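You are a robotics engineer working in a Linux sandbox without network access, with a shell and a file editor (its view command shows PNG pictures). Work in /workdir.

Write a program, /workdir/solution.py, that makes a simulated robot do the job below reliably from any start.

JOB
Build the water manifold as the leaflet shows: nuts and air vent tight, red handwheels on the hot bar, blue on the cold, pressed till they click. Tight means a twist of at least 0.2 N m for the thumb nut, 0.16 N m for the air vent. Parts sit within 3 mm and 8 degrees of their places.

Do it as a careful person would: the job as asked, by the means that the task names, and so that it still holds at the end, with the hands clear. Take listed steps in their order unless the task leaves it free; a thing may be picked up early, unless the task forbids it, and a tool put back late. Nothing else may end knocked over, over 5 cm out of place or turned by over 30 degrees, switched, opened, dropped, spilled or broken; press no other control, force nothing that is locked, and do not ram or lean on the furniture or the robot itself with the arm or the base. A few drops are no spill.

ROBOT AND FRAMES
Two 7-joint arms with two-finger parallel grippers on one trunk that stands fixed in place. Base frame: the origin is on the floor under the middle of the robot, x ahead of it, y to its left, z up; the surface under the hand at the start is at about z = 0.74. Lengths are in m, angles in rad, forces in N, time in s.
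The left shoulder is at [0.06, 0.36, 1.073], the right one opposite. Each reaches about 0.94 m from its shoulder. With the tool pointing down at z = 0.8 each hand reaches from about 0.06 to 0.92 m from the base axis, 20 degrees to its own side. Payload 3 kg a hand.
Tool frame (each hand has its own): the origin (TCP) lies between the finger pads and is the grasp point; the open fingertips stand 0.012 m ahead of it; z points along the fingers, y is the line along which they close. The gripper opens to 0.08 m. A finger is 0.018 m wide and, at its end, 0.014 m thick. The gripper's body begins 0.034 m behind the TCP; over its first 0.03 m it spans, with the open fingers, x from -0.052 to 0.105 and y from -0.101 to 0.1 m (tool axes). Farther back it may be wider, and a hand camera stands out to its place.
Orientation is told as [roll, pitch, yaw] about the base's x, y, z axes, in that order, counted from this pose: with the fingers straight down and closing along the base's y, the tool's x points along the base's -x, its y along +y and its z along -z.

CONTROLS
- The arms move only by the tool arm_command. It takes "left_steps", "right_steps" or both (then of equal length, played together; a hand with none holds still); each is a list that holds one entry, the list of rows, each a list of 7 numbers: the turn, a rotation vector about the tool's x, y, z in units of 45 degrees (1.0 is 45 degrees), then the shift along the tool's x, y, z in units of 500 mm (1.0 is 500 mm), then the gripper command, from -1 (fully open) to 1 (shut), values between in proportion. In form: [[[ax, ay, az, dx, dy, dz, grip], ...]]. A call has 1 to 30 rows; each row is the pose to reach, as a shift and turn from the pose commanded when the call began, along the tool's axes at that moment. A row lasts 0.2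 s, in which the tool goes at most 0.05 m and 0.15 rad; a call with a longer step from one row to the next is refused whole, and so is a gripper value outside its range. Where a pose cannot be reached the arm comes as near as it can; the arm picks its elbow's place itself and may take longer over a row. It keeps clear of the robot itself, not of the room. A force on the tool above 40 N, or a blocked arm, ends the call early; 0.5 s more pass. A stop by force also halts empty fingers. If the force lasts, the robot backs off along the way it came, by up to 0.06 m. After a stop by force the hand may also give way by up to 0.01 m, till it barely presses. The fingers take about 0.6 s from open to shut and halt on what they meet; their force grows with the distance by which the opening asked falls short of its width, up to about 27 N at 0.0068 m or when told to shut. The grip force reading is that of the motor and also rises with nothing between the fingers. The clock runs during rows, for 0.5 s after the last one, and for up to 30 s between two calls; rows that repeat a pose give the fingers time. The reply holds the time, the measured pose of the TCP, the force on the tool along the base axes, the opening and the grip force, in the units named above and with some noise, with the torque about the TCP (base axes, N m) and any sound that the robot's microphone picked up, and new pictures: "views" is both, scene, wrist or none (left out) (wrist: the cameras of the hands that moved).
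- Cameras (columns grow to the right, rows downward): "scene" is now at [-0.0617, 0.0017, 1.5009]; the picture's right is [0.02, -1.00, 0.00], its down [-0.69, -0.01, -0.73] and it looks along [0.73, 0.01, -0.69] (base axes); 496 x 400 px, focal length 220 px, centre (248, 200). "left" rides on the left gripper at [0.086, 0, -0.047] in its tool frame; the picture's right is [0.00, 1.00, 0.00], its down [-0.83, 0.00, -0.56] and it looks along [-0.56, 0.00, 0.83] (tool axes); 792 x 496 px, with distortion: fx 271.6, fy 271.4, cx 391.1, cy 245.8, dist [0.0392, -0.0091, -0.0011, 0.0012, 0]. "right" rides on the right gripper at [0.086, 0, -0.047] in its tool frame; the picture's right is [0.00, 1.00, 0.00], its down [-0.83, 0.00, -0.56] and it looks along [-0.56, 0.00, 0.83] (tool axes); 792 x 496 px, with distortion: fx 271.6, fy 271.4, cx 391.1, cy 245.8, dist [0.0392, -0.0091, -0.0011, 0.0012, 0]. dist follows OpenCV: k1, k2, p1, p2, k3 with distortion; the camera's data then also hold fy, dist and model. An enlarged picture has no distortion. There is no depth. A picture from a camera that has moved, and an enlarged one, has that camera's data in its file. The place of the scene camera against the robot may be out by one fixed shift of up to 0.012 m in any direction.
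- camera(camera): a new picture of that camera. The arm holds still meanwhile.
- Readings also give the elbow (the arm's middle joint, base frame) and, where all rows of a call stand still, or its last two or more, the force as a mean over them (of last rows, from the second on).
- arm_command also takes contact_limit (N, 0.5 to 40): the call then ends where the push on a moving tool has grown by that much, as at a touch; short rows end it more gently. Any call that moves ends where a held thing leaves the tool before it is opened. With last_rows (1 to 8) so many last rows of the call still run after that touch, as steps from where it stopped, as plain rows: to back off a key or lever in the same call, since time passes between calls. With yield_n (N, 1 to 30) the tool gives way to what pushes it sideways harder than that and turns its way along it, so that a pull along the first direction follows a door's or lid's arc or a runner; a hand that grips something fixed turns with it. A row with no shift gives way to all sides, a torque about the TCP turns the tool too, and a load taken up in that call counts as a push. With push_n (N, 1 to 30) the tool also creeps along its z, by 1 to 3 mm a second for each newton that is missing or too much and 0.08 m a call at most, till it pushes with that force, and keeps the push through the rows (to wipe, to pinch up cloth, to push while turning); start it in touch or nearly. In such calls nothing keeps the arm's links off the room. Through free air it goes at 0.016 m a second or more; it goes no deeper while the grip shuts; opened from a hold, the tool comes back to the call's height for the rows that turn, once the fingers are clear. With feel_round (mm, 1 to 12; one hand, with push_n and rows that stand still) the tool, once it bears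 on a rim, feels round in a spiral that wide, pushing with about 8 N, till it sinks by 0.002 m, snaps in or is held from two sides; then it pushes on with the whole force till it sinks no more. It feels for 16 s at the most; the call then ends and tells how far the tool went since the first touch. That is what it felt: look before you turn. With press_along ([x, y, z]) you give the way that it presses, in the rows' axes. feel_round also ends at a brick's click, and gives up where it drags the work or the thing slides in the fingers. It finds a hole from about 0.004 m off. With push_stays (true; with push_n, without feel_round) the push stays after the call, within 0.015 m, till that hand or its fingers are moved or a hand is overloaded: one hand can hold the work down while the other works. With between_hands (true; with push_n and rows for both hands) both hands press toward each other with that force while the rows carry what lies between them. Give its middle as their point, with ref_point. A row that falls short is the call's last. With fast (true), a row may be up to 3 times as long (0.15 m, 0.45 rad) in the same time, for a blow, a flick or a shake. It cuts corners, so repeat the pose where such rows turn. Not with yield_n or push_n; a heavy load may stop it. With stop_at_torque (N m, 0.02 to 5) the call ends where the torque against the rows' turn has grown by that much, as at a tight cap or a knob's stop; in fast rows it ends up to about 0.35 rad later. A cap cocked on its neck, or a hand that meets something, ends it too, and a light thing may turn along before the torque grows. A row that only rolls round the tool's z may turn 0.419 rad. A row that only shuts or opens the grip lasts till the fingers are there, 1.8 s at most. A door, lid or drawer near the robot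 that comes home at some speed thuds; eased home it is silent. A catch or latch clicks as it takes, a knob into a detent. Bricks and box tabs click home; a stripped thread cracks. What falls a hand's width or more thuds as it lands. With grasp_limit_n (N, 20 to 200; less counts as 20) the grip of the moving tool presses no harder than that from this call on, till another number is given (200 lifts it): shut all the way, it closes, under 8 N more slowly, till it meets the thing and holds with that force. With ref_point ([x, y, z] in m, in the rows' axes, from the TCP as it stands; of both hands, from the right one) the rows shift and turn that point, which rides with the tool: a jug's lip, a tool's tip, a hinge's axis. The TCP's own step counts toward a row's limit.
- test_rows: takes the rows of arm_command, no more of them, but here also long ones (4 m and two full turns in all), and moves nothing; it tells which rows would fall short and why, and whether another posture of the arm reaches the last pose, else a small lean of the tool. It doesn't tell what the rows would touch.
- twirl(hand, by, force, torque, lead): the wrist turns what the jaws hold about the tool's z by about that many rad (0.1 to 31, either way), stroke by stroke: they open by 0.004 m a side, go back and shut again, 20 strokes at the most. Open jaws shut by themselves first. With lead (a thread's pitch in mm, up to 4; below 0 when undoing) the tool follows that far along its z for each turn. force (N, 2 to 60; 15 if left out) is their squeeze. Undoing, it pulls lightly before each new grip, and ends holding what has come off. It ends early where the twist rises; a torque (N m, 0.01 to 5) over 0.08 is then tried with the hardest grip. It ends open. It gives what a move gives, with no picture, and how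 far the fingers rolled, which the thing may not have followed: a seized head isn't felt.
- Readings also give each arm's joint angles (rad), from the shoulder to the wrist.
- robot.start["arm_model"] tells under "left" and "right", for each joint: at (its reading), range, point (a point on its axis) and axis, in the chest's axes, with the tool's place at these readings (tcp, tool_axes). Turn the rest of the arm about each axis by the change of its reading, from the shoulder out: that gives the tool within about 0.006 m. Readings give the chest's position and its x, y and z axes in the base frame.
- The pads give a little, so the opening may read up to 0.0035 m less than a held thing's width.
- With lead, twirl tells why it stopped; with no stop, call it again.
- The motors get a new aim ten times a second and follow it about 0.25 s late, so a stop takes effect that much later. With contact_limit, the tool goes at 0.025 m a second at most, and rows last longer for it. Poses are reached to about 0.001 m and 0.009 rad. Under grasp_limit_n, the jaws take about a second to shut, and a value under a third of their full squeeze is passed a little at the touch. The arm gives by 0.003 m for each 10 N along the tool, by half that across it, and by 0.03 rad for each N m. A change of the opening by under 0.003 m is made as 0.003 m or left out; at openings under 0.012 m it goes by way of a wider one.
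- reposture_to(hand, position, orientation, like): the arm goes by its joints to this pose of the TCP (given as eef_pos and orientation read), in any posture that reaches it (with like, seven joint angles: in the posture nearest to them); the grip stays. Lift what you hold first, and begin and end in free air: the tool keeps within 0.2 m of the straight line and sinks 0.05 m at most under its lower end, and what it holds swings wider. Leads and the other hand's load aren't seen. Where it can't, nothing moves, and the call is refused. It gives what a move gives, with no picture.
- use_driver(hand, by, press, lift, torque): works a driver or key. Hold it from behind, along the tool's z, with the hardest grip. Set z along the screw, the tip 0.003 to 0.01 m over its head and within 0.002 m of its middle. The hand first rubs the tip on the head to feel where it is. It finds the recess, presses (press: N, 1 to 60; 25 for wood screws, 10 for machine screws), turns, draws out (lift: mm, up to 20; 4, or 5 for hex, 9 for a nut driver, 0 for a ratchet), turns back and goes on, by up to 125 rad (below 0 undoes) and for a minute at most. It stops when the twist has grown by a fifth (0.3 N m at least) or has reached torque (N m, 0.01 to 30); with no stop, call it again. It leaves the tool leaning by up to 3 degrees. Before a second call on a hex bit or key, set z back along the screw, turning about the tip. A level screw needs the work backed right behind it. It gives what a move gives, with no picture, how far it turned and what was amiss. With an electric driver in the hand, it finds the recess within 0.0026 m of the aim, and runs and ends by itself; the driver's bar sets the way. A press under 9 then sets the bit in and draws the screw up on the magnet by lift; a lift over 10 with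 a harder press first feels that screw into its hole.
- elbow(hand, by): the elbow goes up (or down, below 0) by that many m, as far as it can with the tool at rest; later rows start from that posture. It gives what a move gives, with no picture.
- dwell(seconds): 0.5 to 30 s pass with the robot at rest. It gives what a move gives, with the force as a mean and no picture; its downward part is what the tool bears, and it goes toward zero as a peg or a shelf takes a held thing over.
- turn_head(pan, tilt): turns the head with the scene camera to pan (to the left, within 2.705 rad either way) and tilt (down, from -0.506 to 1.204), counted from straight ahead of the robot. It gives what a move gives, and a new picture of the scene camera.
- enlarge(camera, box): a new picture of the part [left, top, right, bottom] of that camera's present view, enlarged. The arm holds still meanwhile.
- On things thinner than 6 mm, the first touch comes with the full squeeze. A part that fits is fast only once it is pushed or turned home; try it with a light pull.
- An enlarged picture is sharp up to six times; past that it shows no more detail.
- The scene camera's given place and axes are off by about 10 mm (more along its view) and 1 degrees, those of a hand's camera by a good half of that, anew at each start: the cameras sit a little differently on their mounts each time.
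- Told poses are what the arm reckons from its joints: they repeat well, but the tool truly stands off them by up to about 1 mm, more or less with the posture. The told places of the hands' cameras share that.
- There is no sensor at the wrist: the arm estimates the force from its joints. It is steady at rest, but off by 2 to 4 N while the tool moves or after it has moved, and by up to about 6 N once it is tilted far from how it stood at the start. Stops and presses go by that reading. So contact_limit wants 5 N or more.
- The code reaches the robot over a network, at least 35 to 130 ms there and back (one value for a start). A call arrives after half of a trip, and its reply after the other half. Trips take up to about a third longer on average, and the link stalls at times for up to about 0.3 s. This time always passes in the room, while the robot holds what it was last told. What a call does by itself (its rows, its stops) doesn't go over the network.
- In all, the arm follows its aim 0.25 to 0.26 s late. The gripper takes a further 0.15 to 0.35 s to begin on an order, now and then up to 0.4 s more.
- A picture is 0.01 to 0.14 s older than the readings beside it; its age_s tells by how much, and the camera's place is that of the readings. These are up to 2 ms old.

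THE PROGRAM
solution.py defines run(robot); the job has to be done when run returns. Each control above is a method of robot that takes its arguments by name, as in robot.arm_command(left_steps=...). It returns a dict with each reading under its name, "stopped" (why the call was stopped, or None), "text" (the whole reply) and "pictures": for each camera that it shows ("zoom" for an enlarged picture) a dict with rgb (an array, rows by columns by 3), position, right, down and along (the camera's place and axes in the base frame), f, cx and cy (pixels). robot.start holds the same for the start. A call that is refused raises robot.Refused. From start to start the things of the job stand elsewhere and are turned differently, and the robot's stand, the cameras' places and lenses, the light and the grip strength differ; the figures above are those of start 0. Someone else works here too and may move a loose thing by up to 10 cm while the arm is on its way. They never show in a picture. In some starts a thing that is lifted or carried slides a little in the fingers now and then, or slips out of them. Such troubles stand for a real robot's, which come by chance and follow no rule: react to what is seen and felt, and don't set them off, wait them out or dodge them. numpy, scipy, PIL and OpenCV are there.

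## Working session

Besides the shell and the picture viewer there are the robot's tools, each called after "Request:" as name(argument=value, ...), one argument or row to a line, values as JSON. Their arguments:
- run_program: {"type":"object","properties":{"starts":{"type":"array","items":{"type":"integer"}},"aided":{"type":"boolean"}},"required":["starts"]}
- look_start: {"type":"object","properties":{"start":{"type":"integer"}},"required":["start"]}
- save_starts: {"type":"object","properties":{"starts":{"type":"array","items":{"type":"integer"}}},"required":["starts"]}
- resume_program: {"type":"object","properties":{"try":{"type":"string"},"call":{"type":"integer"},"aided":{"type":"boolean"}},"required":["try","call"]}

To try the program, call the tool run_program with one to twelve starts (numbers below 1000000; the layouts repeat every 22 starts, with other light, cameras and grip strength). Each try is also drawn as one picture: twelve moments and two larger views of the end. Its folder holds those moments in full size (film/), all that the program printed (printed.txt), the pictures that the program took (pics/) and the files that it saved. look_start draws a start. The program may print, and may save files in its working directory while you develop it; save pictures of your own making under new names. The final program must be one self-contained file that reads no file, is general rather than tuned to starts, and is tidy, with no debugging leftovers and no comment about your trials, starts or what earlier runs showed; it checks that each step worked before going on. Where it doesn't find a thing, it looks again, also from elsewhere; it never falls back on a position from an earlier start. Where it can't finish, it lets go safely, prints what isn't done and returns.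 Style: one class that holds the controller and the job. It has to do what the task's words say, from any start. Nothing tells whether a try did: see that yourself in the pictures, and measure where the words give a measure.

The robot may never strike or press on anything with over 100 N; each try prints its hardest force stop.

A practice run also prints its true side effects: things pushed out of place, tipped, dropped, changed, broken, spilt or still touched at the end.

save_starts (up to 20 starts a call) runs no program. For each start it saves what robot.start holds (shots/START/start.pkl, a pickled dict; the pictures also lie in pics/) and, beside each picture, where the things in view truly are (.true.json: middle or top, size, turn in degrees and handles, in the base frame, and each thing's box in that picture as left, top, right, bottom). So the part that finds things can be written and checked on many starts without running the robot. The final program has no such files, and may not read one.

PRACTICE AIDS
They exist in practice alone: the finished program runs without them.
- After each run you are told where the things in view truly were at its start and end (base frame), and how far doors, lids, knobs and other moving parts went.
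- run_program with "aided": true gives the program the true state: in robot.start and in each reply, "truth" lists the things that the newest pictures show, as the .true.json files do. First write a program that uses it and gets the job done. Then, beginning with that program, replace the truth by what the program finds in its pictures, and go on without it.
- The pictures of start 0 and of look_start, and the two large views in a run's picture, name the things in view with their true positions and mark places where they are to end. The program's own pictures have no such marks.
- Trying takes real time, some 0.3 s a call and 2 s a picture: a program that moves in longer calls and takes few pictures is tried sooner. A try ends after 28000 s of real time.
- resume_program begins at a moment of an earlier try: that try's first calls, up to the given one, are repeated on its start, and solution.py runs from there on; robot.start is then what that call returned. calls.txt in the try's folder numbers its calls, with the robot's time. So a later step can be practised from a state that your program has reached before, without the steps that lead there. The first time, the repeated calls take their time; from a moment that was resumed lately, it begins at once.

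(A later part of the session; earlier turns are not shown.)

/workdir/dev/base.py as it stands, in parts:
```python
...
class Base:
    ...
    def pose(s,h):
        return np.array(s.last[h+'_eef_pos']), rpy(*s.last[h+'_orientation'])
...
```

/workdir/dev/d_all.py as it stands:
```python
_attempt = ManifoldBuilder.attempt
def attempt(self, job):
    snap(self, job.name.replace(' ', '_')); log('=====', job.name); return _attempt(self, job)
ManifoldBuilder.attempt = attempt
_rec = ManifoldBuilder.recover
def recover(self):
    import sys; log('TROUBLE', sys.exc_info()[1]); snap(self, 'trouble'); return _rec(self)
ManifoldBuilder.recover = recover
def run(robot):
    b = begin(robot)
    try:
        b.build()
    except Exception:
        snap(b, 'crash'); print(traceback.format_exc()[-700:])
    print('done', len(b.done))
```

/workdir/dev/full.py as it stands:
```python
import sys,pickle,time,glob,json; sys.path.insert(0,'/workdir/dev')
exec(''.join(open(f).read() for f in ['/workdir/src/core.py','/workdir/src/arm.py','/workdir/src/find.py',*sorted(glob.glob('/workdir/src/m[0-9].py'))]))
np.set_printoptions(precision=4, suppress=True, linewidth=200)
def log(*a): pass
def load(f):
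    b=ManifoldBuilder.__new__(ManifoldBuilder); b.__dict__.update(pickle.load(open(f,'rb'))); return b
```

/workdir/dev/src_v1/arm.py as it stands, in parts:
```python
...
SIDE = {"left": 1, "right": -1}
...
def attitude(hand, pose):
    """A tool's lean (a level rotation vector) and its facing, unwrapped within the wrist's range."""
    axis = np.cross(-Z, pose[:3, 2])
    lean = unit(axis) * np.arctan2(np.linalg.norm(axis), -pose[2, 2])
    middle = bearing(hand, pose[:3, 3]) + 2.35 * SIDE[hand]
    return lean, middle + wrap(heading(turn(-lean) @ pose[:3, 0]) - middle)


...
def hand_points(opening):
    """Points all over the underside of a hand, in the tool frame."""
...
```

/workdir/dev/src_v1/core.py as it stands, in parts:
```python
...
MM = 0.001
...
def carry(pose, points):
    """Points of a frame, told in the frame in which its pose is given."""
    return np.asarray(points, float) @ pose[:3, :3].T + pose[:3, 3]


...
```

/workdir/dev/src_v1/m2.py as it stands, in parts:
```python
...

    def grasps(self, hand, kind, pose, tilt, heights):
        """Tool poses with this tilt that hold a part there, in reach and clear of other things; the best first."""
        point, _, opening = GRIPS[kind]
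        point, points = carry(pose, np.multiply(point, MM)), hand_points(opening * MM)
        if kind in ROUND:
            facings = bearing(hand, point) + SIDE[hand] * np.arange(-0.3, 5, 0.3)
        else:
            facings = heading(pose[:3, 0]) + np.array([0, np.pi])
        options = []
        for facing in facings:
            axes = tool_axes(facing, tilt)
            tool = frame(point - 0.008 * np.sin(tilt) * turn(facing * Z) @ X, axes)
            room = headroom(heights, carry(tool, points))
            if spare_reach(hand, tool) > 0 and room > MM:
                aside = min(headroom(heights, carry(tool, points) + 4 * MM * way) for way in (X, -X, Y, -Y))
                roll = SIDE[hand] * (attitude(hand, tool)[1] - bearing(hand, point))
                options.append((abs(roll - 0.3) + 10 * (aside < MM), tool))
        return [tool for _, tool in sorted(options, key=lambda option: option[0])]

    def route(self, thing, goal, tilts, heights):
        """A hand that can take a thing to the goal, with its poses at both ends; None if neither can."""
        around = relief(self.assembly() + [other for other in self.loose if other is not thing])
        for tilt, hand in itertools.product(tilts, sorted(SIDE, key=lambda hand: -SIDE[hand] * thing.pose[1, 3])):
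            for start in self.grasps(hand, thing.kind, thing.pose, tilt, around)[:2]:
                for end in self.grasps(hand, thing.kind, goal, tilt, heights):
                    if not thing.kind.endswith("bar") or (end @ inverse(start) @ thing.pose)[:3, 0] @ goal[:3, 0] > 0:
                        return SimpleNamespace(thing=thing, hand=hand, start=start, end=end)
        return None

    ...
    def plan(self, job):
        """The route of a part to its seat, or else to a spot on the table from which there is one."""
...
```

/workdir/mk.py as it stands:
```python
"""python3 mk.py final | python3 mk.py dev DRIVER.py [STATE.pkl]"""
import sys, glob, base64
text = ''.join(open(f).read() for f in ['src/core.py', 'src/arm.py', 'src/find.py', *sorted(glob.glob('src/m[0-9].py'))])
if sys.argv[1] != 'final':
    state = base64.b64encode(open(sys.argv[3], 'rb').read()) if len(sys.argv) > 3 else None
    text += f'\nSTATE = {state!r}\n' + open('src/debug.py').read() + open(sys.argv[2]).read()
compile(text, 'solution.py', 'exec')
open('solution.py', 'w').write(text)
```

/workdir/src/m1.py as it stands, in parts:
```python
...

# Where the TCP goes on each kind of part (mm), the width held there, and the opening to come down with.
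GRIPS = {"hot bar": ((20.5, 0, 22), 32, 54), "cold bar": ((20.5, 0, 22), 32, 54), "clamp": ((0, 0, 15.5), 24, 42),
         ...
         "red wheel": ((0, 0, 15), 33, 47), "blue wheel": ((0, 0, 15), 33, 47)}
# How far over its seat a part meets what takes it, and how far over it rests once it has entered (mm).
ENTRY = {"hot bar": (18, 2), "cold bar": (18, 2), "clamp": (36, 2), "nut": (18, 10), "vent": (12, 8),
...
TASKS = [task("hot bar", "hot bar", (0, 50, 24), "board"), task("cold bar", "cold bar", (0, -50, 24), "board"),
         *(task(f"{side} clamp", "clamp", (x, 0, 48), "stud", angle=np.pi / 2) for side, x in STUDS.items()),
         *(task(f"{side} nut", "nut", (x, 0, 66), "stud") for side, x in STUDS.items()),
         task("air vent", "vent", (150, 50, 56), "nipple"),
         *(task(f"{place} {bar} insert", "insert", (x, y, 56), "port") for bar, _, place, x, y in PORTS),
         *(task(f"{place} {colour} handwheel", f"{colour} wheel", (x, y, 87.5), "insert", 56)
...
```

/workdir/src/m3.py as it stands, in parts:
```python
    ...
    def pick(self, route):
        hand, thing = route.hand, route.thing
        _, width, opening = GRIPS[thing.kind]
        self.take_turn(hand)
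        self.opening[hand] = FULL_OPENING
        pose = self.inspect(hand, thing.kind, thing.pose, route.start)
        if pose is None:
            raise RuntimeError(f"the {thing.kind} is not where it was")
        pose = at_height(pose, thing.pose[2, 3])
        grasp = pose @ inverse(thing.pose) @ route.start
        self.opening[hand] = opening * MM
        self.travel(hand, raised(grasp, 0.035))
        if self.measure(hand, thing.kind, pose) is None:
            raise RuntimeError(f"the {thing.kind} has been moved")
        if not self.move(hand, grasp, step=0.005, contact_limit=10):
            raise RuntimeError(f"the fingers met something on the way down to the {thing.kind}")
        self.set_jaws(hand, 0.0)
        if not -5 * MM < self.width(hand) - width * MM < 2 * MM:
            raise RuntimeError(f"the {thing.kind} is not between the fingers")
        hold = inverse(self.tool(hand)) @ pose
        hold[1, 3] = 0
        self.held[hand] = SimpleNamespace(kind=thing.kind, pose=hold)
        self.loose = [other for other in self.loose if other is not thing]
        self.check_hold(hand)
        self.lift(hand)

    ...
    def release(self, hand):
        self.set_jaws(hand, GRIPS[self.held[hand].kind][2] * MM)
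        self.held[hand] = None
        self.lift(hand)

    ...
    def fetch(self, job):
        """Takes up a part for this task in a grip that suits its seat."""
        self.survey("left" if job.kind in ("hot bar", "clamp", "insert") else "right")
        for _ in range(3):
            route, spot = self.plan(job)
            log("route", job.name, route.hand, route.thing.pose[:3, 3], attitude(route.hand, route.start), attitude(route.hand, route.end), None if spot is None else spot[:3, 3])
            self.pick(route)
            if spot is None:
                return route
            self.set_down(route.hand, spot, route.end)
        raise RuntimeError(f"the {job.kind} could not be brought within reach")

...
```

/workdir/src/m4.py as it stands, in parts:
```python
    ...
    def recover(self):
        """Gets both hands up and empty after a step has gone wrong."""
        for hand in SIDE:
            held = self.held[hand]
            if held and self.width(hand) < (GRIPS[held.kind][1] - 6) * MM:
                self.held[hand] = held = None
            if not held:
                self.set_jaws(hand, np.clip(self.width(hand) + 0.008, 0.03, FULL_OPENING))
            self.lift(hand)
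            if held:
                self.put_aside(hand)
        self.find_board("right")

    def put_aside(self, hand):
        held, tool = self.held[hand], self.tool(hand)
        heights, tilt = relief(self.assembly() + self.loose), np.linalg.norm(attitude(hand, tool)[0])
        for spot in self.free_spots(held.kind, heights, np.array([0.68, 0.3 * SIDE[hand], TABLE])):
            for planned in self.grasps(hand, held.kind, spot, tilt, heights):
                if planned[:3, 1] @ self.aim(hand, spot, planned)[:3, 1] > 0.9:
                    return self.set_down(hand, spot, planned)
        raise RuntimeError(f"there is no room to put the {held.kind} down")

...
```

```bash
cd /workdir; python3 - <<'E'
import re
def sub(f,a,b,n=1):
    s=open(f).read(); assert s.count(a)>=1,(f,a); open(f,'w').write(s.replace(a,b))
s=open('src/m1.py').read()
a=s.index('# Where the TCP goes on each'); b=s.index('# How far over its seat')
s=s[:a]+'''# The width at which each kind of part is held, and its grips, the best first: the TCP's place on it and the
# opening to come down with (mm).
WIDTHS = {"hot bar": 32, "cold bar": 32, "clamp": 24, "nut": 27, "vent": 28, "insert": 22.6,
          "red wheel": 33, "blue wheel": 33}
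BAR_GRIPS = [(20.5, 22, 54), (20.5, 22, 42), (17, 36.5, 46)]
WHEEL_GRIPS = [(0, 15, 47), (0, 15, 40)]
GRIPS = {"hot bar": BAR_GRIPS, "cold bar": BAR_GRIPS, "clamp": [(0, 15.5, 42), (0, 15.5, 32), (0, 24, 32)],
         "nut": [(0, 14.5, 42), (0, 14.5, 34)], "vent": [(0, 32, 44), (0, 38, 36)], "insert": [(0, 27.5, 35)],
         "red wheel": WHEEL_GRIPS, "blue wheel": WHEEL_GRIPS}
'''+s[b:]
open('src/m1.py','w').write(s)
sub('src/m2.py','def grasps(self, hand, kind, pose, tilt, heights):','def grasps(self, hand, kind, pose, grip, tilt, heights):')
sub('src/m2.py','''        point, _, opening = GRIPS[kind]
        point, points = carry(pose, np.multiply(point, MM)), hand_points(opening * MM)
''','''        point, points = carry(pose, (grip[0] * MM, 0, grip[1] * MM)), hand_points(grip[2] * MM)
''')
sub('src/m2.py','''        for tilt, hand in itertools.product(tilts, sorted(SIDE, key=lambda hand: -SIDE[hand] * thing.pose[1, 3])):
            for start in self.grasps(hand, thing.kind, thing.pose, tilt, around)[:2]:
                for end in self.grasps(hand, thing.kind, goal, tilt, heights):
''','''        hands = sorted(SIDE, key=lambda hand: -SIDE[hand] * thing.pose[1, 3])
        for grip, tilt, hand in itertools.product(GRIPS[thing.kind], tilts, hands):
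            for start in self.grasps(hand, thing.kind, thing.pose, grip, tilt, around)[:2]:
                for end in self.grasps(hand, thing.kind, goal, grip, tilt, heights):
''')
sub('src/m2.py','hand=hand, start=start, end=end)','hand=hand, grip=grip, start=start, end=end)')
sub('src/m3.py','''        _, width, opening = GRIPS[thing.kind]
''','''        width, opening = WIDTHS[thing.kind], route.grip[2]
''')
sub('src/m3.py','SimpleNamespace(kind=thing.kind, pose=hold)','SimpleNamespace(kind=thing.kind, pose=hold, grip=route.grip)')
sub('src/m3.py','GRIPS[self.held[hand].kind][2] * MM','self.held[hand].grip[2] * MM')
sub('src/m3.py','log("route", job.name, route.hand,','log("route", job.name, route.hand, route.grip,')
sub('src/m4.py','(GRIPS[held.kind][1] - 6)','(WIDTHS[held.kind] - 6)')
sub('src/m4.py','self.grasps(hand, held.kind, spot, tilt, heights)','self.grasps(hand, held.kind, spot, held.grip, tilt, heights)')
E
cat > dev/t_plan.py <<'E'
exec(open('/workdir/dev/full.py').read())
for f in sys.argv[1:]:
    b=load(f); b.done=[j for j in TASKS if j.name in [d.name for d in b.done]]
    print(f)
    for job in TASKS[len(b.done):]:
        t0=time.time()
        try:
            for _ in range(3):
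                r,spot=b.plan(job)
                b.loose=[o for o in b.loose if o is not r.thing]
                if spot is not None: b.loose.append(SimpleNamespace(kind=job.kind,pose=spot))
                tilt=np.linalg.norm(attitude(r.hand,r.start)[0])
                if spot is not None or tilt>0.01 or r.grip!=GRIPS[job.kind][0]: print('  ',job.name,r.hand,r.grip,'tilt',round(tilt,2),None if spot is None else spot[:2,3],round(time.time()-t0,1))
                if spot is None: break
        except RuntimeError as e: print('  ',job.name,'FAIL',e)
        b.done.append(job)
E
OMP_NUM_THREADS=1 python3 dev/t_plan.py runs/020_start0/state_0080_trouble.pkl $(ls runs/020_start5/state_*trouble.pkl | head -1)
```

```text
runs/020_start0/state_0080_trouble.pkl
   cold bar right (17, 36.5, 46) tilt 0.0 None 0.1
   left nut right (0, 14.5, 42) tilt 0.0 [ 0.64 -0.16] 0.5
   middle cold insert left (0, 27.5, 35) tilt 0.15 None 0.1
   right cold insert left (0, 27.5, 35) tilt 0.3 None 0.1
   left red handwheel right (0, 15, 47) tilt 0.3 None 0.2
   middle red handwheel right (0, 15, 47) tilt 0.15 None 0.1
   right red handwheel right (0, 15, 47) tilt 0.4 None 0.1
runs/020_start5/state_0077_trouble.pkl
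   cold bar right (17, 36.5, 46) tilt 0.0 None 0.0
   left nut right (0, 14.5, 42) tilt 0.0 [ 0.64 -0.16] 0.6
   middle cold insert left (0, 27.5, 35) tilt 0.15 None 0.1
   right cold insert left (0, 27.5, 35) tilt 0.3 None 0.1
   left red handwheel right (0, 15, 47) tilt 0.3 None 0.2
   middle red handwheel right (0, 15, 47) tilt 0.7 [ 0.82 -0.18] 1.1
   middle red handwheel right (0, 15, 47) tilt 0.15 None 1.1
   right red handwheel right (0, 15, 47) tilt 0.7 [ 0.82 -0.18] 0.8
```

```bash
cd /workdir; python3 mk.py dev dev/d_all.py
```

```text
(no output)
```

Request:
run_program(
  starts=[0,1,3,4,5,6,7,8,9,10,11,12],
)

```text
start 0: the program ran to its end; ended at 1391 s after 696 calls; force stops 0; side effects: none; picture: runs/021_start0/film.png
truly, at the start (base frame, m): manifold mounting board middle [0.727, 0.059, 0.782], turned -87.0 degrees; hot manifold bar middle [0.748, 0.29, 0.763], turned -2.0 degrees; valve insert middle [0.788, 0.486, 0.763], turned -60.0 degrees; valve insert middle [0.813, 0.443, 0.763], turned -60.0 degrees; valve insert middle [0.838, 0.4, 0.763], turned -60.0 degrees; cold manifold bar middle [0.756, -0.173, 0.763], turned 2.0 degrees; valve insert middle [0.832, 0.511, 0.763], turned -60.0 degrees; valve insert middle [0.857, 0.468, 0.763], turned -60.0 degrees; valve insert middle [0.882, 0.425, 0.763], turned -60.0 degrees; clamp bar middle [0.716, 0.425, 0.749], turned 4.0 degrees; clamp bar middle [0.632, 0.439, 0.749], turned 3.0 degrees; red handwheel middle [0.905, -0.268, 0.748], turned -106.0 degrees; red handwheel middle [0.749, -0.308, 0.748], turned -79.0 degrees; red handwheel middle [0.845, -0.399, 0.748], turned -104.0 degrees; blue handwheel middle [0.773, -0.247, 0.748], turned -90.0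 degrees; blue handwheel middle [0.819, -0.33, 0.748], turned -80.0 degrees
truly, at the end (base frame, m): manifold mounting board middle [0.704, 0.057, 0.782], turned -89.0 degrees; hot manifold bar middle [0.744, 0.057, 0.787], turned -89.0 degrees; valve insert middle [0.753, 0.134, 0.817], turned -123.0 degrees; valve insert middle [0.754, 0.074, 0.817], turned -72.0 degrees; valve insert middle [0.754, 0.014, 0.817], turned -90.0 degrees; cold manifold bar middle [0.645, 0.057, 0.787], turned -89.0 degrees; valve insert middle [0.654, 0.133, 0.817], turned -127.0 degrees; valve insert middle [0.655, 0.073, 0.817], turned -76.0 degrees; valve insert middle [0.655, 0.014, 0.817], turned -94.0 degrees; clamp bar middle [0.704, -0.031, 0.797], turned -90.0 degrees; clamp bar middle [0.701, 0.178, 0.797], turned -89.0 degrees; red handwheel middle [0.754, 0.014, 0.836], turned -66.0 degrees; red handwheel middle [0.753, 0.134, 0.836], turned -48.0 degrees; red handwheel middle [0.754, 0.074, 0.836], turned -52.0 degrees; blue handwheel middle [0.653, 0.133, 0.836], turned -58.0 degrees; blue handwheel middle [0.655, 0.013, 0.836], turned -77.0 degrees
right blue handwheel: the right hand was stopped on its way (stopped in row 6 (right hand): the held thing left the tool; the commanded pose is now the measured one)
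right blue handwheel: the right hand was stopped on its way (stopped in row 6 (right hand): the held thing left the tool; the commanded pose is now the measured one)
done 19

start 1: the program ran to its end; ended at 1301 s after 649 calls; force stops 0; side effects: none; picture: runs/021_start1/film.png
truly, at the start (base frame, m): manifold mounting board middle [0.779, 0.039, 0.782], turned -87.0 degrees; hot manifold bar middle [0.747, 0.268, 0.763], turned 2.0 degrees; valve insert middle [0.839, 0.49, 0.763], turned -116.0 degrees; valve insert middle [0.817, 0.445, 0.763], turned -116.0 degrees; valve insert middle [0.795, 0.4, 0.763], turned -116.0 degrees; cold manifold bar middle [0.759, -0.182, 0.763], turned 2.0 degrees; valve insert middle [0.884, 0.468, 0.763], turned -116.0 degrees; valve insert middle [0.862, 0.423, 0.763], turned -116.0 degrees; valve insert middle [0.84, 0.378, 0.763], turned -116.0 degrees; clamp bar middle [0.723, 0.46, 0.749], turned -9.0 degrees; clamp bar middle [0.633, 0.39, 0.749], turned 26.0 degrees; red handwheel middle [0.843, -0.253, 0.748], turned -93.0 degrees; red handwheel middle [0.704, -0.25, 0.748], turned -116.0 degrees; red handwheel middle [0.869, -0.403, 0.748], turned -85.0 degrees; blue handwheel middle [0.767, -0.259, 0.748], turned -80.0 degrees; blue handwheel middle [0.851, -0.326, 0.748], turned -88.0 degrees
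truly, at the end (base frame, m): manifold mounting board middle [0.704, 0.037, 0.782], turned -89.0 degrees; hot manifold bar middle [0.745, 0.038, 0.787], turned -89.0 degrees; valve insert middle [0.653, 0.113, 0.817], turned -149.0 degrees; valve insert middle [0.754, 0.054, 0.817], turned -146.0 degrees; valve insert middle [0.754, 0.114, 0.817], turned -139.0 degrees; cold manifold bar middle [0.644, 0.036, 0.787], turned -89.0 degrees; valve insert middle [0.654, -0.007, 0.817], turned -156.0 degrees; valve insert middle [0.654, 0.052, 0.817], turned -148.0 degrees; valve insert middle [0.754, -0.005, 0.817], turned -145.0 degrees; clamp bar middle [0.705, -0.051, 0.797], turned -89.0 degrees; clamp bar middle [0.702, 0.159, 0.797], turned -90.0 degrees; red handwheel middle [0.754, 0.054, 0.836], turned -52.0 degrees; red handwheel middle [0.754, 0.114, 0.836], turned -91.0 degrees; red handwheel middle [0.755, -0.006, 0.836], turned -39.0 degrees; blue handwheel middle [0.653, 0.053, 0.836], turned -36.0 degrees; blue handwheel middle [0.654, -0.007, 0.836], turned -42.0 degrees
done 19

start 3: the program ran to its end; ended at 38 s after 28 calls; force stops 0; side effects: none; picture: runs/021_start3/film.png
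truly, at the start (base frame, m): manifold mounting board middle [0.799, 0.05, 0.782], turned -80.0 degrees; hot manifold bar middle [0.791, 0.282, 0.763], turned 3.0 degrees; valve insert middle [0.815, 0.489, 0.763], turned -105.0 degrees; valve insert middle [0.803, 0.441, 0.763], turned -105.0 degrees; valve insert middle [0.79, 0.392, 0.763], turned -105.0 degrees; cold manifold bar middle [0.742, -0.182, 0.763], turned -1.0 degrees; valve insert middle [0.863, 0.477, 0.763], turned -105.0 degrees; valve insert middle [0.851, 0.428, 0.763], turned -105.0 degrees; valve insert middle [0.838, 0.38, 0.763], turned -105.0 degrees; clamp bar middle [0.708, 0.408, 0.749], turned -2.0 degrees; clamp bar middle [0.62, 0.459, 0.749], turned -10.0 degrees; red handwheel middle [0.848, -0.256, 0.748], turned -56.0 degrees; red handwheel middle [0.764, -0.32, 0.748], turned -122.0 degrees; red handwheel middle [0.91, -0.31, 0.748], turned -62.0 degrees; blue handwheel middle [0.775, -0.255, 0.748], turned -79.0 degrees; blue handwheel middle [0.853, -0.337, 0.748], turned -81.0 degrees
truly, at the end (base frame, m): manifold mounting board middle [0.799, 0.05, 0.782], turned -80.0 degrees; hot manifold bar middle [0.791, 0.282, 0.763], turned 3.0 degrees; valve insert middle [0.815, 0.489, 0.763], turned -105.0 degrees; valve insert middle [0.803, 0.441, 0.763], turned -105.0 degrees; valve insert middle [0.79, 0.392, 0.763], turned -105.0 degrees; cold manifold bar middle [0.742, -0.182, 0.763], turned -1.0 degrees; valve insert middle [0.863, 0.477, 0.763], turned -105.0 degrees; valve insert middle [0.851, 0.428, 0.763], turned -105.0 degrees; valve insert middle [0.838, 0.38, 0.763], turned -105.0 degrees; clamp bar middle [0.708, 0.408, 0.749], turned -2.0 degrees;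 clamp bar middle [0.62, 0.459, 0.749], turned -10.0 degrees; red handwheel middle [0.848, -0.256, 0.748], turned -56.0 degrees; red handwheel middle [0.764, -0.32, 0.748], turned -122.0 degrees; red handwheel middle [0.91, -0.31, 0.748], turned -62.0 degrees; blue handwheel middle [0.775, -0.255, 0.748], turned -79.0 degrees; blue handwheel middle [0.853, -0.337, 0.748], turned -81.0 degrees
Traceback (most recent call last):
  File "solution.py", line 1234, in run
    b.build()
    ~~~~~~~^^
  File "solution.py", line 1164, in build
    self.prepare()
    ~~~~~~~~~~~~^^
  File "solution.py", line 1157, in prepare
    self.calibrate(hand)
    ~~~~~~~~~~~~~~^^^^^^
  File "solution.py", line 786, in calibrate
    board, views = self.sight_board(hand), []
                   ~~~~~~~~~~~~~~~~^^^^^^
  File "solution.py", line 780, in sight_board
    raise RuntimeError("the mounting board is not to be seen")
RuntimeError: the mounting board is not to be seen

done 0

start 4: the program ran to its end; ended at 1417 s after 578 calls; force stops 0; side effects: none; picture: runs/021_start4/film.png
truly, at the start (base frame, m): manifold mounting board middle [0.739, 0.052, 0.782], turned -90.0 degrees; hot manifold bar middle [0.79, 0.282, 0.763], turned -2.0 degrees; valve insert middle [0.822, 0.523, 0.763], turned -113.0 degrees; valve insert middle [0.803, 0.477, 0.763], turned -113.0 degrees; valve insert middle [0.783, 0.431, 0.763], turned -113.0 degrees; cold manifold bar middle [0.822, -0.176, 0.763], turned 4.0 degrees; valve insert middle [0.868, 0.504, 0.763], turned -113.0 degrees; valve insert middle [0.849, 0.458, 0.763], turned -113.0 degrees; valve insert middle [0.829, 0.412, 0.763], turned -113.0 degrees; clamp bar middle [0.711, 0.402, 0.749], turned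 8.0 degrees; clamp bar middle [0.593, 0.421, 0.749], turned 2.0 degrees; red handwheel middle [0.938, -0.255, 0.748], turned -104.0 degrees; red handwheel middle [0.673, -0.291, 0.748], turned -98.0 degrees; red handwheel middle [0.899, -0.404, 0.748], turned -98.0 degrees; blue handwheel middle [0.776, -0.25, 0.748], turned -104.0 degrees; blue handwheel middle [0.85, -0.342, 0.748], turned -123.0 degrees
truly, at the end (base frame, m): manifold mounting board middle [0.705, 0.052, 0.782], turned -89.0 degrees; hot manifold bar middle [0.746, 0.053, 0.787], turned -89.0 degrees; valve insert middle [0.654, 0.129, 0.817], turned -147.0 degrees; valve insert middle [0.755, 0.069, 0.817], turned -145.0 degrees; valve insert middle [0.754, 0.129, 0.817], turned -137.0 degrees; cold manifold bar middle [0.646, 0.052, 0.787], turned -89.0 degrees; valve insert middle [0.656, 0.008, 0.817], turned -137.0 degrees; valve insert middle [0.654, 0.068, 0.817], turned -146.0 degrees; valve insert middle [0.756, 0.01, 0.817], turned -144.0 degrees; clamp bar middle [0.706, -0.037, 0.797], turned -89.0 degrees; clamp bar middle [0.703, 0.174, 0.797], turned -89.0 degrees; red handwheel middle [0.938, -0.255, 0.748], turned -104.0 degrees; red handwheel middle [0.754, 0.129, 0.836], turned -69.0 degrees; red handwheel middle [0.755, 0.069, 0.836], turned -46.0 degrees; blue handwheel middle [0.776, -0.25, 0.748], turned -104.0 degrees; blue handwheel middle [0.85, -0.342, 0.748], turned -123.0 degrees
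right red handwheel: no hand can bring a red wheel to its place
right red handwheel: no hand can bring a red wheel to its place
right red handwheel: no hand can bring a red wheel to its place
right red handwheel: no hand can bring a red wheel to its place
right red handwheel: no hand can bring a red wheel to its place
Traceback (most recent call last):
  File "solution.py", line 1234, in run
    b.build()
    ~~~~~~~^^
  File "solution.py", line 1166, in build
    self.attempt(job)
    ~~~~~~~~~~~~^^^^^
  File "solution.py", line 1225, in attempt
    snap(self, job.name.replace(' ', '_')); log('=====', job.name); return _attempt(self, job)
                                                                           ~~~~~~~~^^^^^^^^^^^
  File "solution.py", line 1153, in attempt
    raise RuntimeError(f"the {job.name} could not be fitted")
RuntimeError: the right red handwheel could not be fitted

done 15

start 5: the program ran to its end; ended at 135 s after 78 calls; force stops 0; side effects: manifold hot is still touched; picture: runs/021_start5/film.png
truly, at the start (base frame, m): manifold mounting board middle [0.72, 0.061, 0.782], turned -87.0 degrees; hot manifold bar middle [0.772, 0.297, 0.763], turned 2.0 degrees; valve insert middle [0.84, 0.5, 0.763], turned -117.0 degrees; valve insert middle [0.817, 0.455, 0.763], turned -117.0 degrees; valve insert middle [0.794, 0.411, 0.763], turned -117.0 degrees; cold manifold bar middle [0.73, -0.167, 0.763], turned -4.0 degrees; valve insert middle [0.884, 0.477, 0.763], turned -117.0 degrees; valve insert middle [0.861, 0.432, 0.763], turned -117.0 degrees; valve insert middle [0.838, 0.388, 0.763], turned -117.0 degrees; clamp bar middle [0.711, 0.422, 0.749], turned 4.0 degrees; clamp bar middle [0.65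, 0.443, 0.749], turned -1.0 degrees; red handwheel middle [0.918, -0.276, 0.748], turned -62.0 degrees; red handwheel middle [0.718, -0.311, 0.748], turned -66.0 degrees; red handwheel middle [0.908, -0.343, 0.748], turned -109.0 degrees; blue handwheel middle [0.787, -0.24, 0.748], turned -91.0 degrees; blue handwheel middle [0.845, -0.312, 0.748], turned -83.0 degrees
truly, at the end (base frame, m): manifold mounting board middle [0.704, 0.06, 0.782], turned -89.0 degrees; hot manifold bar middle [0.703, 0.309, 0.783], turned -180.0 degrees; valve insert middle [0.84, 0.5, 0.763], turned -117.0 degrees; valve insert middle [0.817, 0.455, 0.763], turned -117.0 degrees; valve insert middle [0.794, 0.411, 0.763], turned -117.0 degrees; cold manifold bar middle [0.73, -0.167, 0.763], turned -4.0 degrees; valve insert middle [0.884, 0.477, 0.763], turned -117.0 degrees; valve insert middle [0.861, 0.432, 0.763], turned -117.0 degrees; valve insert middle [0.838, 0.388, 0.763], turned -117.0 degrees; clamp bar middle [0.711, 0.422, 0.749], turned 4.0 degrees; clamp bar middle [0.65, 0.443, 0.749], turned -1.0 degrees; red handwheel middle [0.918, -0.276, 0.748], turned -62.0 degrees; red handwheel middle [0.718, -0.311, 0.748], turned -66.0 degrees; red handwheel middle [0.908, -0.343, 0.748], turned -109.0 degrees; blue handwheel middle [0.787, -0.24, 0.748], turned -91.0 degrees; blue handwheel middle [0.845, -0.312, 0.748], turned -83.0 degrees
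hot bar: the hot bar does not go in
9, in recover
    import sys; log('TROUBLE', sys.exc_info()[1]); snap(self, 'trouble'); return _rec(self)
                                                                                 ~~~~^^^^^^
  File "solution.py", line 1134, in recover
    self.put_aside(hand)
    ~~~~~~~~~~~~~~^^^^^^
  File "solution.py", line 1143, in put_aside
    return self.set_down(hand, spot, planned)
           ~~~~~~~~~~~~~^^^^^^^^^^^^^^^^^^^^^
  File "solution.py", line 992, in set_down
    self.check_hold(hand)
    ~~~~~~~~~~~~~~~^^^^^^
  File "solution.py", line 962, in check_hold
    raise RuntimeError(f"the {kind} is not seen between the fingers")
RuntimeError: the hot bar is not seen between the fingers

done 0

start 6: the program ran to its end; ended at 1390 s after 703 calls; force stops 0; side effects: none; picture: runs/021_start6/film.png
truly, at the start (base frame, m): manifold mounting board middle [0.757, 0.048, 0.782], turned -95.0 degrees; hot manifold bar middle [0.735, 0.296, 0.763], turned 3.0 degrees; valve insert middle [0.826, 0.485, 0.763], turned -79.0 degrees; valve insert middle [0.835, 0.436, 0.763], turned -79.0 degrees; valve insert middle [0.845, 0.387, 0.763], turned -79.0 degrees; cold manifold bar middle [0.729, -0.19, 0.763], turned -1.0 degrees; valve insert middle [0.875, 0.494, 0.763], turned -79.0 degrees; valve insert middle [0.884, 0.445, 0.763], turned -79.0 degrees; valve insert middle [0.894, 0.396, 0.763], turned -79.0 degrees; clamp bar middle [0.755, 0.472, 0.749], turned -11.0 degrees; clamp bar middle [0.621, 0.426, 0.749], turned -3.0 degrees; red handwheel middle [0.832, -0.258, 0.748], turned -98.0 degrees; red handwheel middle [0.772, -0.315, 0.748], turned -77.0 degrees; red handwheel middle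 [0.828, -0.403, 0.748], turned -75.0 degrees; blue handwheel middle [0.766, -0.262, 0.748], turned -92.0 degrees; blue handwheel middle [0.92, -0.295, 0.748], turned -107.0 degrees
truly, at the end (base frame, m): manifold mounting board middle [0.703, 0.052, 0.782], turned -90.0 degrees; hot manifold bar middle [0.744, 0.051, 0.787], turned -90.0 degrees; valve insert middle [0.754, 0.128, 0.817], turned -125.0 degrees; valve insert middle [0.754, 0.068, 0.817], turned -128.0 degrees; valve insert middle [0.754, 0.008, 0.817], turned -110.0 degrees; cold manifold bar middle [0.644, 0.053, 0.787], turned -90.0 degrees; valve insert middle [0.655, 0.129, 0.817], turned -7.0 degrees; valve insert middle [0.654, 0.07, 0.817], turned -145.0 degrees; valve insert middle [0.654, 0.009, 0.817], turned -147.0 degrees; clamp bar middle [0.703, -0.036, 0.797], turned -90.0 degrees; clamp bar middle [0.703, 0.173, 0.797], turned -90.0 degrees; red handwheel middle [0.754, 0.008, 0.836], turned -60.0 degrees; red handwheel middle [0.754, 0.128, 0.836], turned -11.0 degrees; red handwheel middle [0.754, 0.068, 0.836], turned -22.0 degrees; blue handwheel middle [0.654, 0.069, 0.836], turned -45.0 degrees; blue handwheel middle [0.654, 0.009, 0.836], turned 13.0 degrees
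air vent: the right hand was stopped on its way (stopped in row 3 (right hand): the held thing left the tool; the commanded pose is now the measured one)
air vent: no vent is to be seen
right blue handwheel: the right hand was stopped on its way (stopped in row 7 (right hand): the held thing left the tool; the commanded pose is now the measured one)
done 19

start 7: the program ran to its end; ended at 1294 s after 623 calls; force stops 0; side effects: none; picture: runs/021_start7/film.png
truly, at the start (base frame, m): manifold mounting board middle [0.793, 0.041, 0.782], turned -91.0 degrees; hot manifold bar middle [0.827, 0.28, 0.763], turned -4.0 degrees; valve insert middle [0.78, 0.467, 0.763], turned -73.0 degrees; valve insert middle [0.794, 0.419, 0.763], turned -73.0 degrees; valve insert middle [0.808, 0.372, 0.763], turned -73.0 degrees; cold manifold bar middle [0.739, -0.181, 0.763], turned 2.0 degrees; valve insert middle [0.828, 0.482, 0.763], turned -73.0 degrees; valve insert middle [0.842, 0.434, 0.763], turned -73.0 degrees; valve insert middle [0.856, 0.386, 0.763], turned -73.0 degrees; clamp bar middle [0.72, 0.42, 0.749], turned 0.0 degrees; clamp bar middle [0.65, 0.459, 0.749], turned 7.0 degrees; red handwheel middle [0.884, -0.286, 0.748], turned -98.0 degrees; red handwheel middle [0.734, -0.308, 0.748], turned -93.0 degrees; red handwheel middle [0.818, -0.395, 0.748], turned -75.0 degrees; blue handwheel middle [0.81, -0.261, 0.748], turned -84.0 degrees; blue handwheel middle [0.886, -0.344, 0.748], turned -96.0 degrees
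truly, at the end (base frame, m): manifold mounting board middle [0.703, 0.041, 0.782], turned -90.0 degrees; hot manifold bar middle [0.744, 0.041, 0.787], turned -90.0 degrees; valve insert middle [0.753, 0.118, 0.817], turned -135.0 degrees; valve insert middle [0.753, 0.058, 0.817], turned -136.0 degrees; valve insert middle [0.754, -0.002, 0.817], turned -102.0 degrees; cold manifold bar middle [0.644, 0.04, 0.787], turned -90.0 degrees; valve insert middle [0.653, 0.116, 0.817], turned -121.0 degrees; valve insert middle [0.653, 0.056, 0.817], turned -123.0 degrees; valve insert middle [0.653, -0.004, 0.817], turned -107.0 degrees; clamp bar middle [0.705, -0.047, 0.797], turned -90.0 degrees; clamp bar middle [0.702, 0.163, 0.797], turned -90.0 degrees; red handwheel middle [0.754, -0.002, 0.836], turned -42.0 degrees; red handwheel middle [0.753, 0.118, 0.836], turned -63.0 degrees; red handwheel middle [0.753, 0.058, 0.836], turned -24.0 degrees; blue handwheel middle [0.653, 0.057, 0.836], turned -40.0 degrees; blue handwheel middle [0.653, -0.003, 0.836], turned -49.0 degrees
done 19

start 8: the program ran to its end; ended at 1231 s after 562 calls; force stops 0; side effects: none; picture: runs/021_start8/film.png
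truly, at the start (base frame, m): manifold mounting board middle [0.77, 0.06, 0.782], turned -93.0 degrees; hot manifold bar middle [0.778, 0.302, 0.763], turned -1.0 degrees; valve insert middle [0.802, 0.486, 0.763], turned -78.0 degrees; valve insert middle [0.812, 0.438, 0.763], turned -78.0 degrees; valve insert middle [0.823, 0.389, 0.763], turned -78.0 degrees; cold manifold bar middle [0.811, -0.181, 0.763], turned -1.0 degrees; valve insert middle [0.851, 0.497, 0.763], turned -78.0 degrees; valve insert middle [0.861, 0.448, 0.763], turned -78.0 degrees; valve insert middle [0.872, 0.399, 0.763], turned -78.0 degrees; clamp bar middle [0.71, 0.431, 0.749], turned -4.0 degrees; clamp bar middle [0.607, 0.436, 0.749], turned -11.0 degrees; red handwheel middle [0.88, -0.247, 0.748], turned -64.0 degrees; red handwheel middle [0.758, -0.32, 0.748], turned -81.0 degrees; red handwheel middle [0.818, -0.412, 0.748], turned -98.0 degrees; blue handwheel middle [0.758, -0.249, 0.748], turned -68.0 degrees; blue handwheel middle [0.911, -0.338, 0.748], turned -103.0 degrees
truly, at the end (base frame, m): manifold mounting board middle [0.704, 0.063, 0.782], turned -90.0 degrees; hot manifold bar middle [0.745, 0.063, 0.787], turned -90.0 degrees; valve insert middle [0.754, 0.139, 0.817], turned -123.0 degrees; valve insert middle [0.774, 0.271, 0.752], turned -71.0 degrees; valve insert middle [0.754, 0.079, 0.817], turned -105.0 degrees; cold manifold bar middle [0.645, 0.063, 0.787], turned -90.0 degrees; valve insert middle [0.755, 0.019, 0.817], turned -131.0 degrees; valve insert middle [0.654, 0.14, 0.817], turned -122.0 degrees; valve insert middle [0.654, 0.079, 0.817], turned -107.0 degrees; clamp bar middle [0.704, -0.027, 0.797], turned -90.0 degrees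; clamp bar middle [0.702, 0.183, 0.797], turned -90.0 degrees; red handwheel middle [0.88, -0.247, 0.748], turned -64.0 degrees; red handwheel middle [0.758, -0.32, 0.748], turned -81.0 degrees; red handwheel middle [0.818, -0.412, 0.748], turned -98.0 degrees; blue handwheel middle [0.758, -0.249, 0.748], turned -68.0 degrees; blue handwheel middle [0.911, -0.338, 0.748], turned -103.0 degrees
hot bar: the hot bar does not go in
middle hot insert: the left hand was stopped on its way (stopped in row 7 (left hand): the held thing left the tool; the commanded pose is now the measured one)
right cold insert: no insert is to be seen
right cold insert: no insert is to be seen
right cold insert: no insert is to be seen
right cold insert: no insert is to be seen
right cold insert: no insert is to be seen
Traceback (most recent call last):
  File "solution.py", line 1234, in run
    b.build()
    ~~~~~~~^^
  File "solution.py", line 1166, in build
    self.attempt(job)
    ~~~~~~~~~~~~^^^^^
  File "solution.py", line 1225, in attempt
    snap(self, job.name.replace(' ', '_')); log('=====', job.name); return _attempt(self, job)
                                                                           ~~~~~~~~^^^^^^^^^^^
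  File "solution.py", line 1153, in attempt
    raise RuntimeError(f"the {job.name} could not be fitted")
RuntimeError: the right cold insert could not be fitted

done 12

start 9: the program ran to its end; ended at 1367 s after 656 calls; force stops 1, the hardest at 40 N; side effects: none; picture: runs/021_start9/film.png
truly, at the start (base frame, m): manifold mounting board middle [0.76, 0.047, 0.782], turned -99.0 degrees; hot manifold bar middle [0.758, 0.285, 0.763], turned 3.0 degrees; valve insert middle [0.812, 0.515, 0.763], turned -87.0 degrees; valve insert middle [0.815, 0.465, 0.763], turned -87.0 degrees; valve insert middle [0.817, 0.415, 0.763], turned -87.0 degrees; cold manifold bar middle [0.752, -0.184, 0.763], turned 2.0 degrees; valve insert middle [0.862, 0.518, 0.763], turned -87.0 degrees; valve insert middle [0.865, 0.468, 0.763], turned -87.0 degrees; valve insert middle [0.867, 0.418, 0.763], turned -87.0 degrees; clamp bar middle [0.718, 0.43, 0.749], turned -9.0 degrees; clamp bar middle [0.608, 0.451, 0.749], turned -12.0 degrees; red handwheel middle [0.819, -0.258, 0.748], turned -108.0 degrees; red handwheel middle [0.743, -0.326, 0.748], turned -91.0 degrees; red handwheel middle [0.911, -0.412, 0.748], turned -61.0 degrees; blue handwheel middle [0.743, -0.252, 0.748], turned -89.0 degrees; blue handwheel middle [0.897, -0.318, 0.748], turned -86.0 degrees
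truly, at the end (base frame, m): manifold mounting board middle [0.703, 0.051, 0.782], turned -91.0 degrees; hot manifold bar middle [0.743, 0.051, 0.787], turned -90.0 degrees; valve insert middle [0.752, 0.007, 0.817], turned -130.0 degrees; valve insert middle [0.753, 0.067, 0.817], turned -135.0 degrees; valve insert middle [0.753, 0.127, 0.817], turned -127.0 degrees; cold manifold bar middle [0.643, 0.052, 0.787], turned -91.0 degrees; valve insert middle [0.652, 0.009, 0.817], turned -129.0 degrees; valve insert middle [0.653, 0.069, 0.817], turned -137.0 degrees; valve insert middle [0.654, 0.128, 0.817], turned -129.0 degrees; clamp bar middle [0.702, -0.037, 0.797], turned -91.0 degrees; clamp bar middle [0.704, 0.173, 0.797], turned -91.0 degrees; red handwheel middle [0.752, 0.067, 0.836], turned -67.0 degrees; red handwheel middle [0.753, 0.127, 0.836], turned -58.0 degrees; red handwheel middle [0.752, 0.007, 0.836], turned -47.0 degrees; blue handwheel middle [0.654, 0.129, 0.836], turned -58.0 degrees; blue handwheel middle [0.652, 0.009, 0.836], turned -39.0 degrees
cold bar: the right hand was stopped while lifting (stopped in row 3 (right hand): the held thing left the tool; the commanded pose is now the measured one)
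done 19

start 10: the program ran to its end; ended at 1330 s after 661 calls; force stops 0; side effects: none; picture: runs/021_start10/film.png
truly, at the start (base frame, m): manifold mounting board middle [0.709, 0.054, 0.782], turned -81.0 degrees; hot manifold bar middle [0.759, 0.288, 0.763], turned 2.0 degrees; valve insert middle [0.805, 0.466, 0.763], turned -74.0 degrees; valve insert middle [0.819, 0.418, 0.763], turned -74.0 degrees; valve insert middle [0.833, 0.37, 0.763], turned -74.0 degrees; cold manifold bar middle [0.788, -0.185, 0.763], turned -2.0 degrees; valve insert middle [0.853, 0.48, 0.763], turned -74.0 degrees; valve insert middle [0.867, 0.432, 0.763], turned -74.0 degrees; valve insert middle [0.881, 0.384, 0.763], turned -74.0 degrees; clamp bar middle [0.709, 0.434, 0.749], turned 1.0 degrees; clamp bar middle [0.634, 0.451, 0.749], turned 6.0 degrees; red handwheel middle [0.892, -0.279, 0.748], turned -80.0 degrees; red handwheel middle [0.78, -0.314, 0.748], turned -89.0 degrees; red handwheel middle [0.935, -0.377, 0.748], turned -73.0 degrees; blue handwheel middle [0.698, -0.254, 0.748], turned -83.0 degrees; blue handwheel middle [0.841, -0.252, 0.748], turned -92.0 degrees
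truly, at the end (base frame, m): manifold mounting board middle [0.697, 0.052, 0.782], turned -84.0 degrees; hot manifold bar middle [0.737, 0.055, 0.787], turned -84.0 degrees; valve insert middle [0.739, 0.131, 0.817], turned -134.0 degrees; valve insert middle [0.745, 0.072, 0.817], turned -67.0 degrees; valve insert middle [0.751, 0.012, 0.817], turned -101.0 degrees; cold manifold bar middle [0.638, 0.046, 0.787], turned -84.0 degrees; valve insert middle [0.639, 0.123, 0.817], turned -122.0 degrees; valve insert middle [0.645, 0.063, 0.817], turned -67.0 degrees; valve insert middle [0.651, 0.003, 0.817], turned -107.0 degrees; clamp bar middle [0.705, -0.036, 0.797], turned -84.0 degrees; clamp bar middle [0.684, 0.172, 0.797], turned -84.0 degrees; red handwheel middle [0.745, 0.072, 0.836], turned -19.0 degrees; red handwheel middle [0.739, 0.132, 0.836], turned -57.0 degrees; red handwheel middle [0.751, 0.013, 0.836], turned -9.0 degrees; blue handwheel middle [0.639, 0.123, 0.836], turned -53.0 degrees; blue handwheel middle [0.652, 0.003, 0.836], turned -50.0 degrees
cold bar: the right hand was stopped on its way (stopped in row 4 (right hand): the held thing left the tool; the commanded pose is now the measured one)
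done 19

start 11: the program ran to its end; ended at 1471 s after 657 calls; force stops 0; side effects: none; picture: runs/021_start11/film.png
truly, at the start (base frame, m): manifold mounting board middle [0.771, 0.051, 0.782], turned -77.0 degrees; hot manifold bar middle [0.751, 0.286, 0.763], turned 0.0 degrees; valve insert middle [0.851, 0.485, 0.763], turned -120.0 degrees; valve insert middle [0.826, 0.441, 0.763], turned -120.0 degrees; valve insert middle [0.801, 0.398, 0.763], turned -120.0 degrees; cold manifold bar middle [0.753, -0.182, 0.763], turned -1.0 degrees; valve insert middle [0.894, 0.46, 0.763], turned -120.0 degrees; valve insert middle [0.87, 0.416, 0.763], turned -120.0 degrees; valve insert middle [0.845, 0.373, 0.763], turned -120.0 degrees; clamp bar middle [0.718, 0.407, 0.749], turned 3.0 degrees; clamp bar middle [0.62, 0.41, 0.749], turned -10.0 degrees; red handwheel middle [0.934, -0.254, 0.748], turned -125.0 degrees; red handwheel middle [0.822, -0.27, 0.748], turned -87.0 degrees; red handwheel middle [0.866, -0.415, 0.748], turned -128.0 degrees; blue handwheel middle [0.765, -0.265, 0.748], turned -103.0 degrees; blue handwheel middle [0.874, -0.349, 0.748], turned -116.0 degrees
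truly, at the end (base frame, m): manifold mounting board middle [0.704, 0.043, 0.782], turned -88.0 degrees; hot manifold bar middle [0.745, 0.043, 0.787], turned -88.0 degrees; valve insert middle [0.652, 0.117, 0.817], turned -151.0 degrees; valve insert middle [0.753, 0.06, 0.817], turned -149.0 degrees; valve insert middle [0.752, 0.12, 0.817], turned -143.0 degrees; cold manifold bar middle [0.644, 0.04, 0.787], turned -89.0 degrees; valve insert middle [0.654, -0.003, 0.817], turned -159.0 degrees; valve insert middle [0.654, 0.057, 0.817], turned -154.0 degrees; valve insert middle [0.756, 0.0, 0.817], turned -149.0 degrees; clamp bar middle [0.706, -0.046, 0.797], turned -89.0 degrees; clamp bar middle [0.7, 0.165, 0.797], turned -88.0 degrees; red handwheel middle [0.755, 0.0, 0.836], turned -37.0 degrees; red handwheel middle [0.752, 0.12, 0.836], turned -59.0 degrees; red handwheel middle [0.754, 0.06, 0.836], turned -76.0 degrees; blue handwheel middle [0.652, 0.117, 0.836], turned -72.0 degrees; blue handwheel middle [0.655, -0.003, 0.836], turned -69.0 degrees
done 19

start 12: the program ran to its end; ended at 1394 s after 679 calls; force stops 1, the hardest at 40 N; side effects: none; picture: runs/021_start12/film.png
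truly, at the start (base frame, m): manifold mounting board middle [0.762, 0.042, 0.782], turned -91.0 degrees; hot manifold bar middle [0.819, 0.276, 0.763], turned -8.0 degrees; valve insert middle [0.783, 0.505, 0.763], turned -91.0 degrees; valve insert middle [0.782, 0.455, 0.763], turned -91.0 degrees; valve insert middle [0.781, 0.405, 0.763], turned -91.0 degrees; cold manifold bar middle [0.802, -0.174, 0.763], turned 2.0 degrees; valve insert middle [0.833, 0.504, 0.763], turned -91.0 degrees; valve insert middle [0.832, 0.454, 0.763], turned -91.0 degrees; valve insert middle [0.831, 0.404, 0.763], turned -91.0 degrees; clamp bar middle [0.72, 0.425, 0.749], turned -5.0 degrees; clamp bar middle [0.593, 0.414, 0.749], turned 4.0 degrees; red handwheel middle [0.922, -0.255, 0.748], turned -126.0 degrees; red handwheel middle [0.832, -0.254, 0.748], turned -122.0 degrees; red handwheel middle [0.889, -0.324, 0.748], turned -61.0 degrees; blue handwheel middle [0.763, -0.284, 0.748], turned -110.0 degrees; blue handwheel middle [0.945, -0.313, 0.748], turned -85.0 degrees
truly, at the end (base frame, m): manifold mounting board middle [0.703, 0.042, 0.782], turned -90.0 degrees; hot manifold bar middle [0.744, 0.042, 0.787], turned -90.0 degrees; valve insert middle [0.753, -0.001, 0.817], turned -131.0 degrees; valve insert middle [0.753, 0.059, 0.817], turned -123.0 degrees; valve insert middle [0.752, 0.119, 0.817], turned -130.0 degrees; cold manifold bar middle [0.644, 0.042, 0.787], turned -89.0 degrees; valve insert middle [0.653, -0.002, 0.817], turned -133.0 degrees; valve insert middle [0.652, 0.058, 0.817], turned -142.0 degrees; valve insert middle [0.652, 0.119, 0.817], turned -134.0 degrees; clamp bar middle [0.704, -0.045, 0.797], turned -90.0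 degrees; clamp bar middle [0.702, 0.165, 0.797], turned -90.0 degrees; red handwheel middle [0.753, -0.001, 0.836], turned -105.0 degrees; red handwheel middle [0.753, 0.119, 0.836], turned -95.0 degrees; red handwheel middle [0.753, 0.059, 0.836], turned -15.0 degrees; blue handwheel middle [0.653, 0.058, 0.836], turned -64.0 degrees; blue handwheel middle [0.653, -0.002, 0.836], turned 63.0 degrees
right red handwheel: the fingers met something on the way down to the red wheel
done 19
```

```bash
cd /workdir; grep -n "TROUBLE" runs/021_*/log.txt | cut -c1-200; python3 - <<'E'
import glob
for f in sorted(glob.glob('/workdir/runs/021_start3/pics/*'))[:60]: print(f.split('/')[-1],end=' ')
E
```

```text
runs/021_start0/log.txt:692:[643] TROUBLE the right hand was stopped on its way (stopped in row 6 (right hand): the held thing left the tool; the commanded pose is now the measured one)
runs/021_start0/log.txt:718:[663] TROUBLE the right hand was stopped on its way (stopped in row 6 (right hand): the held thing left the tool; the commanded pose is now the measured one)
runs/021_start10/log.txt:76:[86] TROUBLE the right hand was stopped on its way (stopped in row 4 (right hand): the held thing left the tool; the commanded pose is now the measured one)
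runs/021_start12/log.txt:590:[551] TROUBLE the fingers met something on the way down to the red wheel
runs/021_start4/log.txt:568:[530] TROUBLE no hand can bring a red wheel to its place
runs/021_start4/log.txt:583:[540] TROUBLE no hand can bring a red wheel to its place
runs/021_start4/log.txt:598:[550] TROUBLE no hand can bring a red wheel to its place
runs/021_start4/log.txt:613:[560] TROUBLE no hand can bring a red wheel to its place
runs/021_start4/log.txt:628:[570] TROUBLE no hand can bring a red wheel to its place
runs/021_start5/log.txt:62:[74] TROUBLE the hot bar does not go in
runs/021_start6/log.txt:232:[226] TROUBLE the right hand was stopped on its way (stopped in row 3 (right hand): the held thing left the tool; the commanded pose is now the measured one)
runs/021_start6/log.txt:247:[236] TROUBLE no vent is to be seen
runs/021_start6/log.txt:727:[668] TROUBLE the right hand was stopped on its way (stopped in row 7 (right hand): the held thing left the tool; the commanded pose is now the measured one)
runs/021_start8/log.txt:66:[78] TROUBLE the hot bar does not go in
runs/021_start8/log.txt:353:[333] TROUBLE the left hand was stopped on its way (stopped in row 7 (left hand): the held thing left the tool; the commanded pose is now the measured one)
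runs/021_start8/log.txt:546:[505] TROUBLE no insert is to be seen
runs/021_start8/log.txt:563:[517] TROUBLE no insert is to be seen
runs/021_start8/log.txt:580:[529] TROUBLE no insert is to be seen
runs/021_start8/log.txt:597:[541] TROUBLE no insert is to be seen
runs/021_start8/log.txt:614:[553] TROUBLE no insert is to be seen
runs/021_start9/log.txt:76:[86] TROUBLE the right hand was stopped while lifting (stopped in row 3 (right hand): the held thing left the tool; the commanded pose is now the measured one)
000_left.json 000_left.png 000_right.json 000_right.png 000_scene.json 000_scene.png 003_left.json 003_left.png 006_zoom.json 006_zoom.png 008_zoom.json 008_zoom.png 010_zoom.json 010_zoom.png 013_zoom.json 013_zoom.png 015_zoom.json 015_zoom.png 017_zoom.json 017_zoom.png 020_zoom.json 020_zoom.png 022_zoom.json 022_zoom.png 025_zoom.json 025_zoom.png 029_right.json 029_right.png 031_right.json 031_right.png 033_right.json 033_right.png 
```

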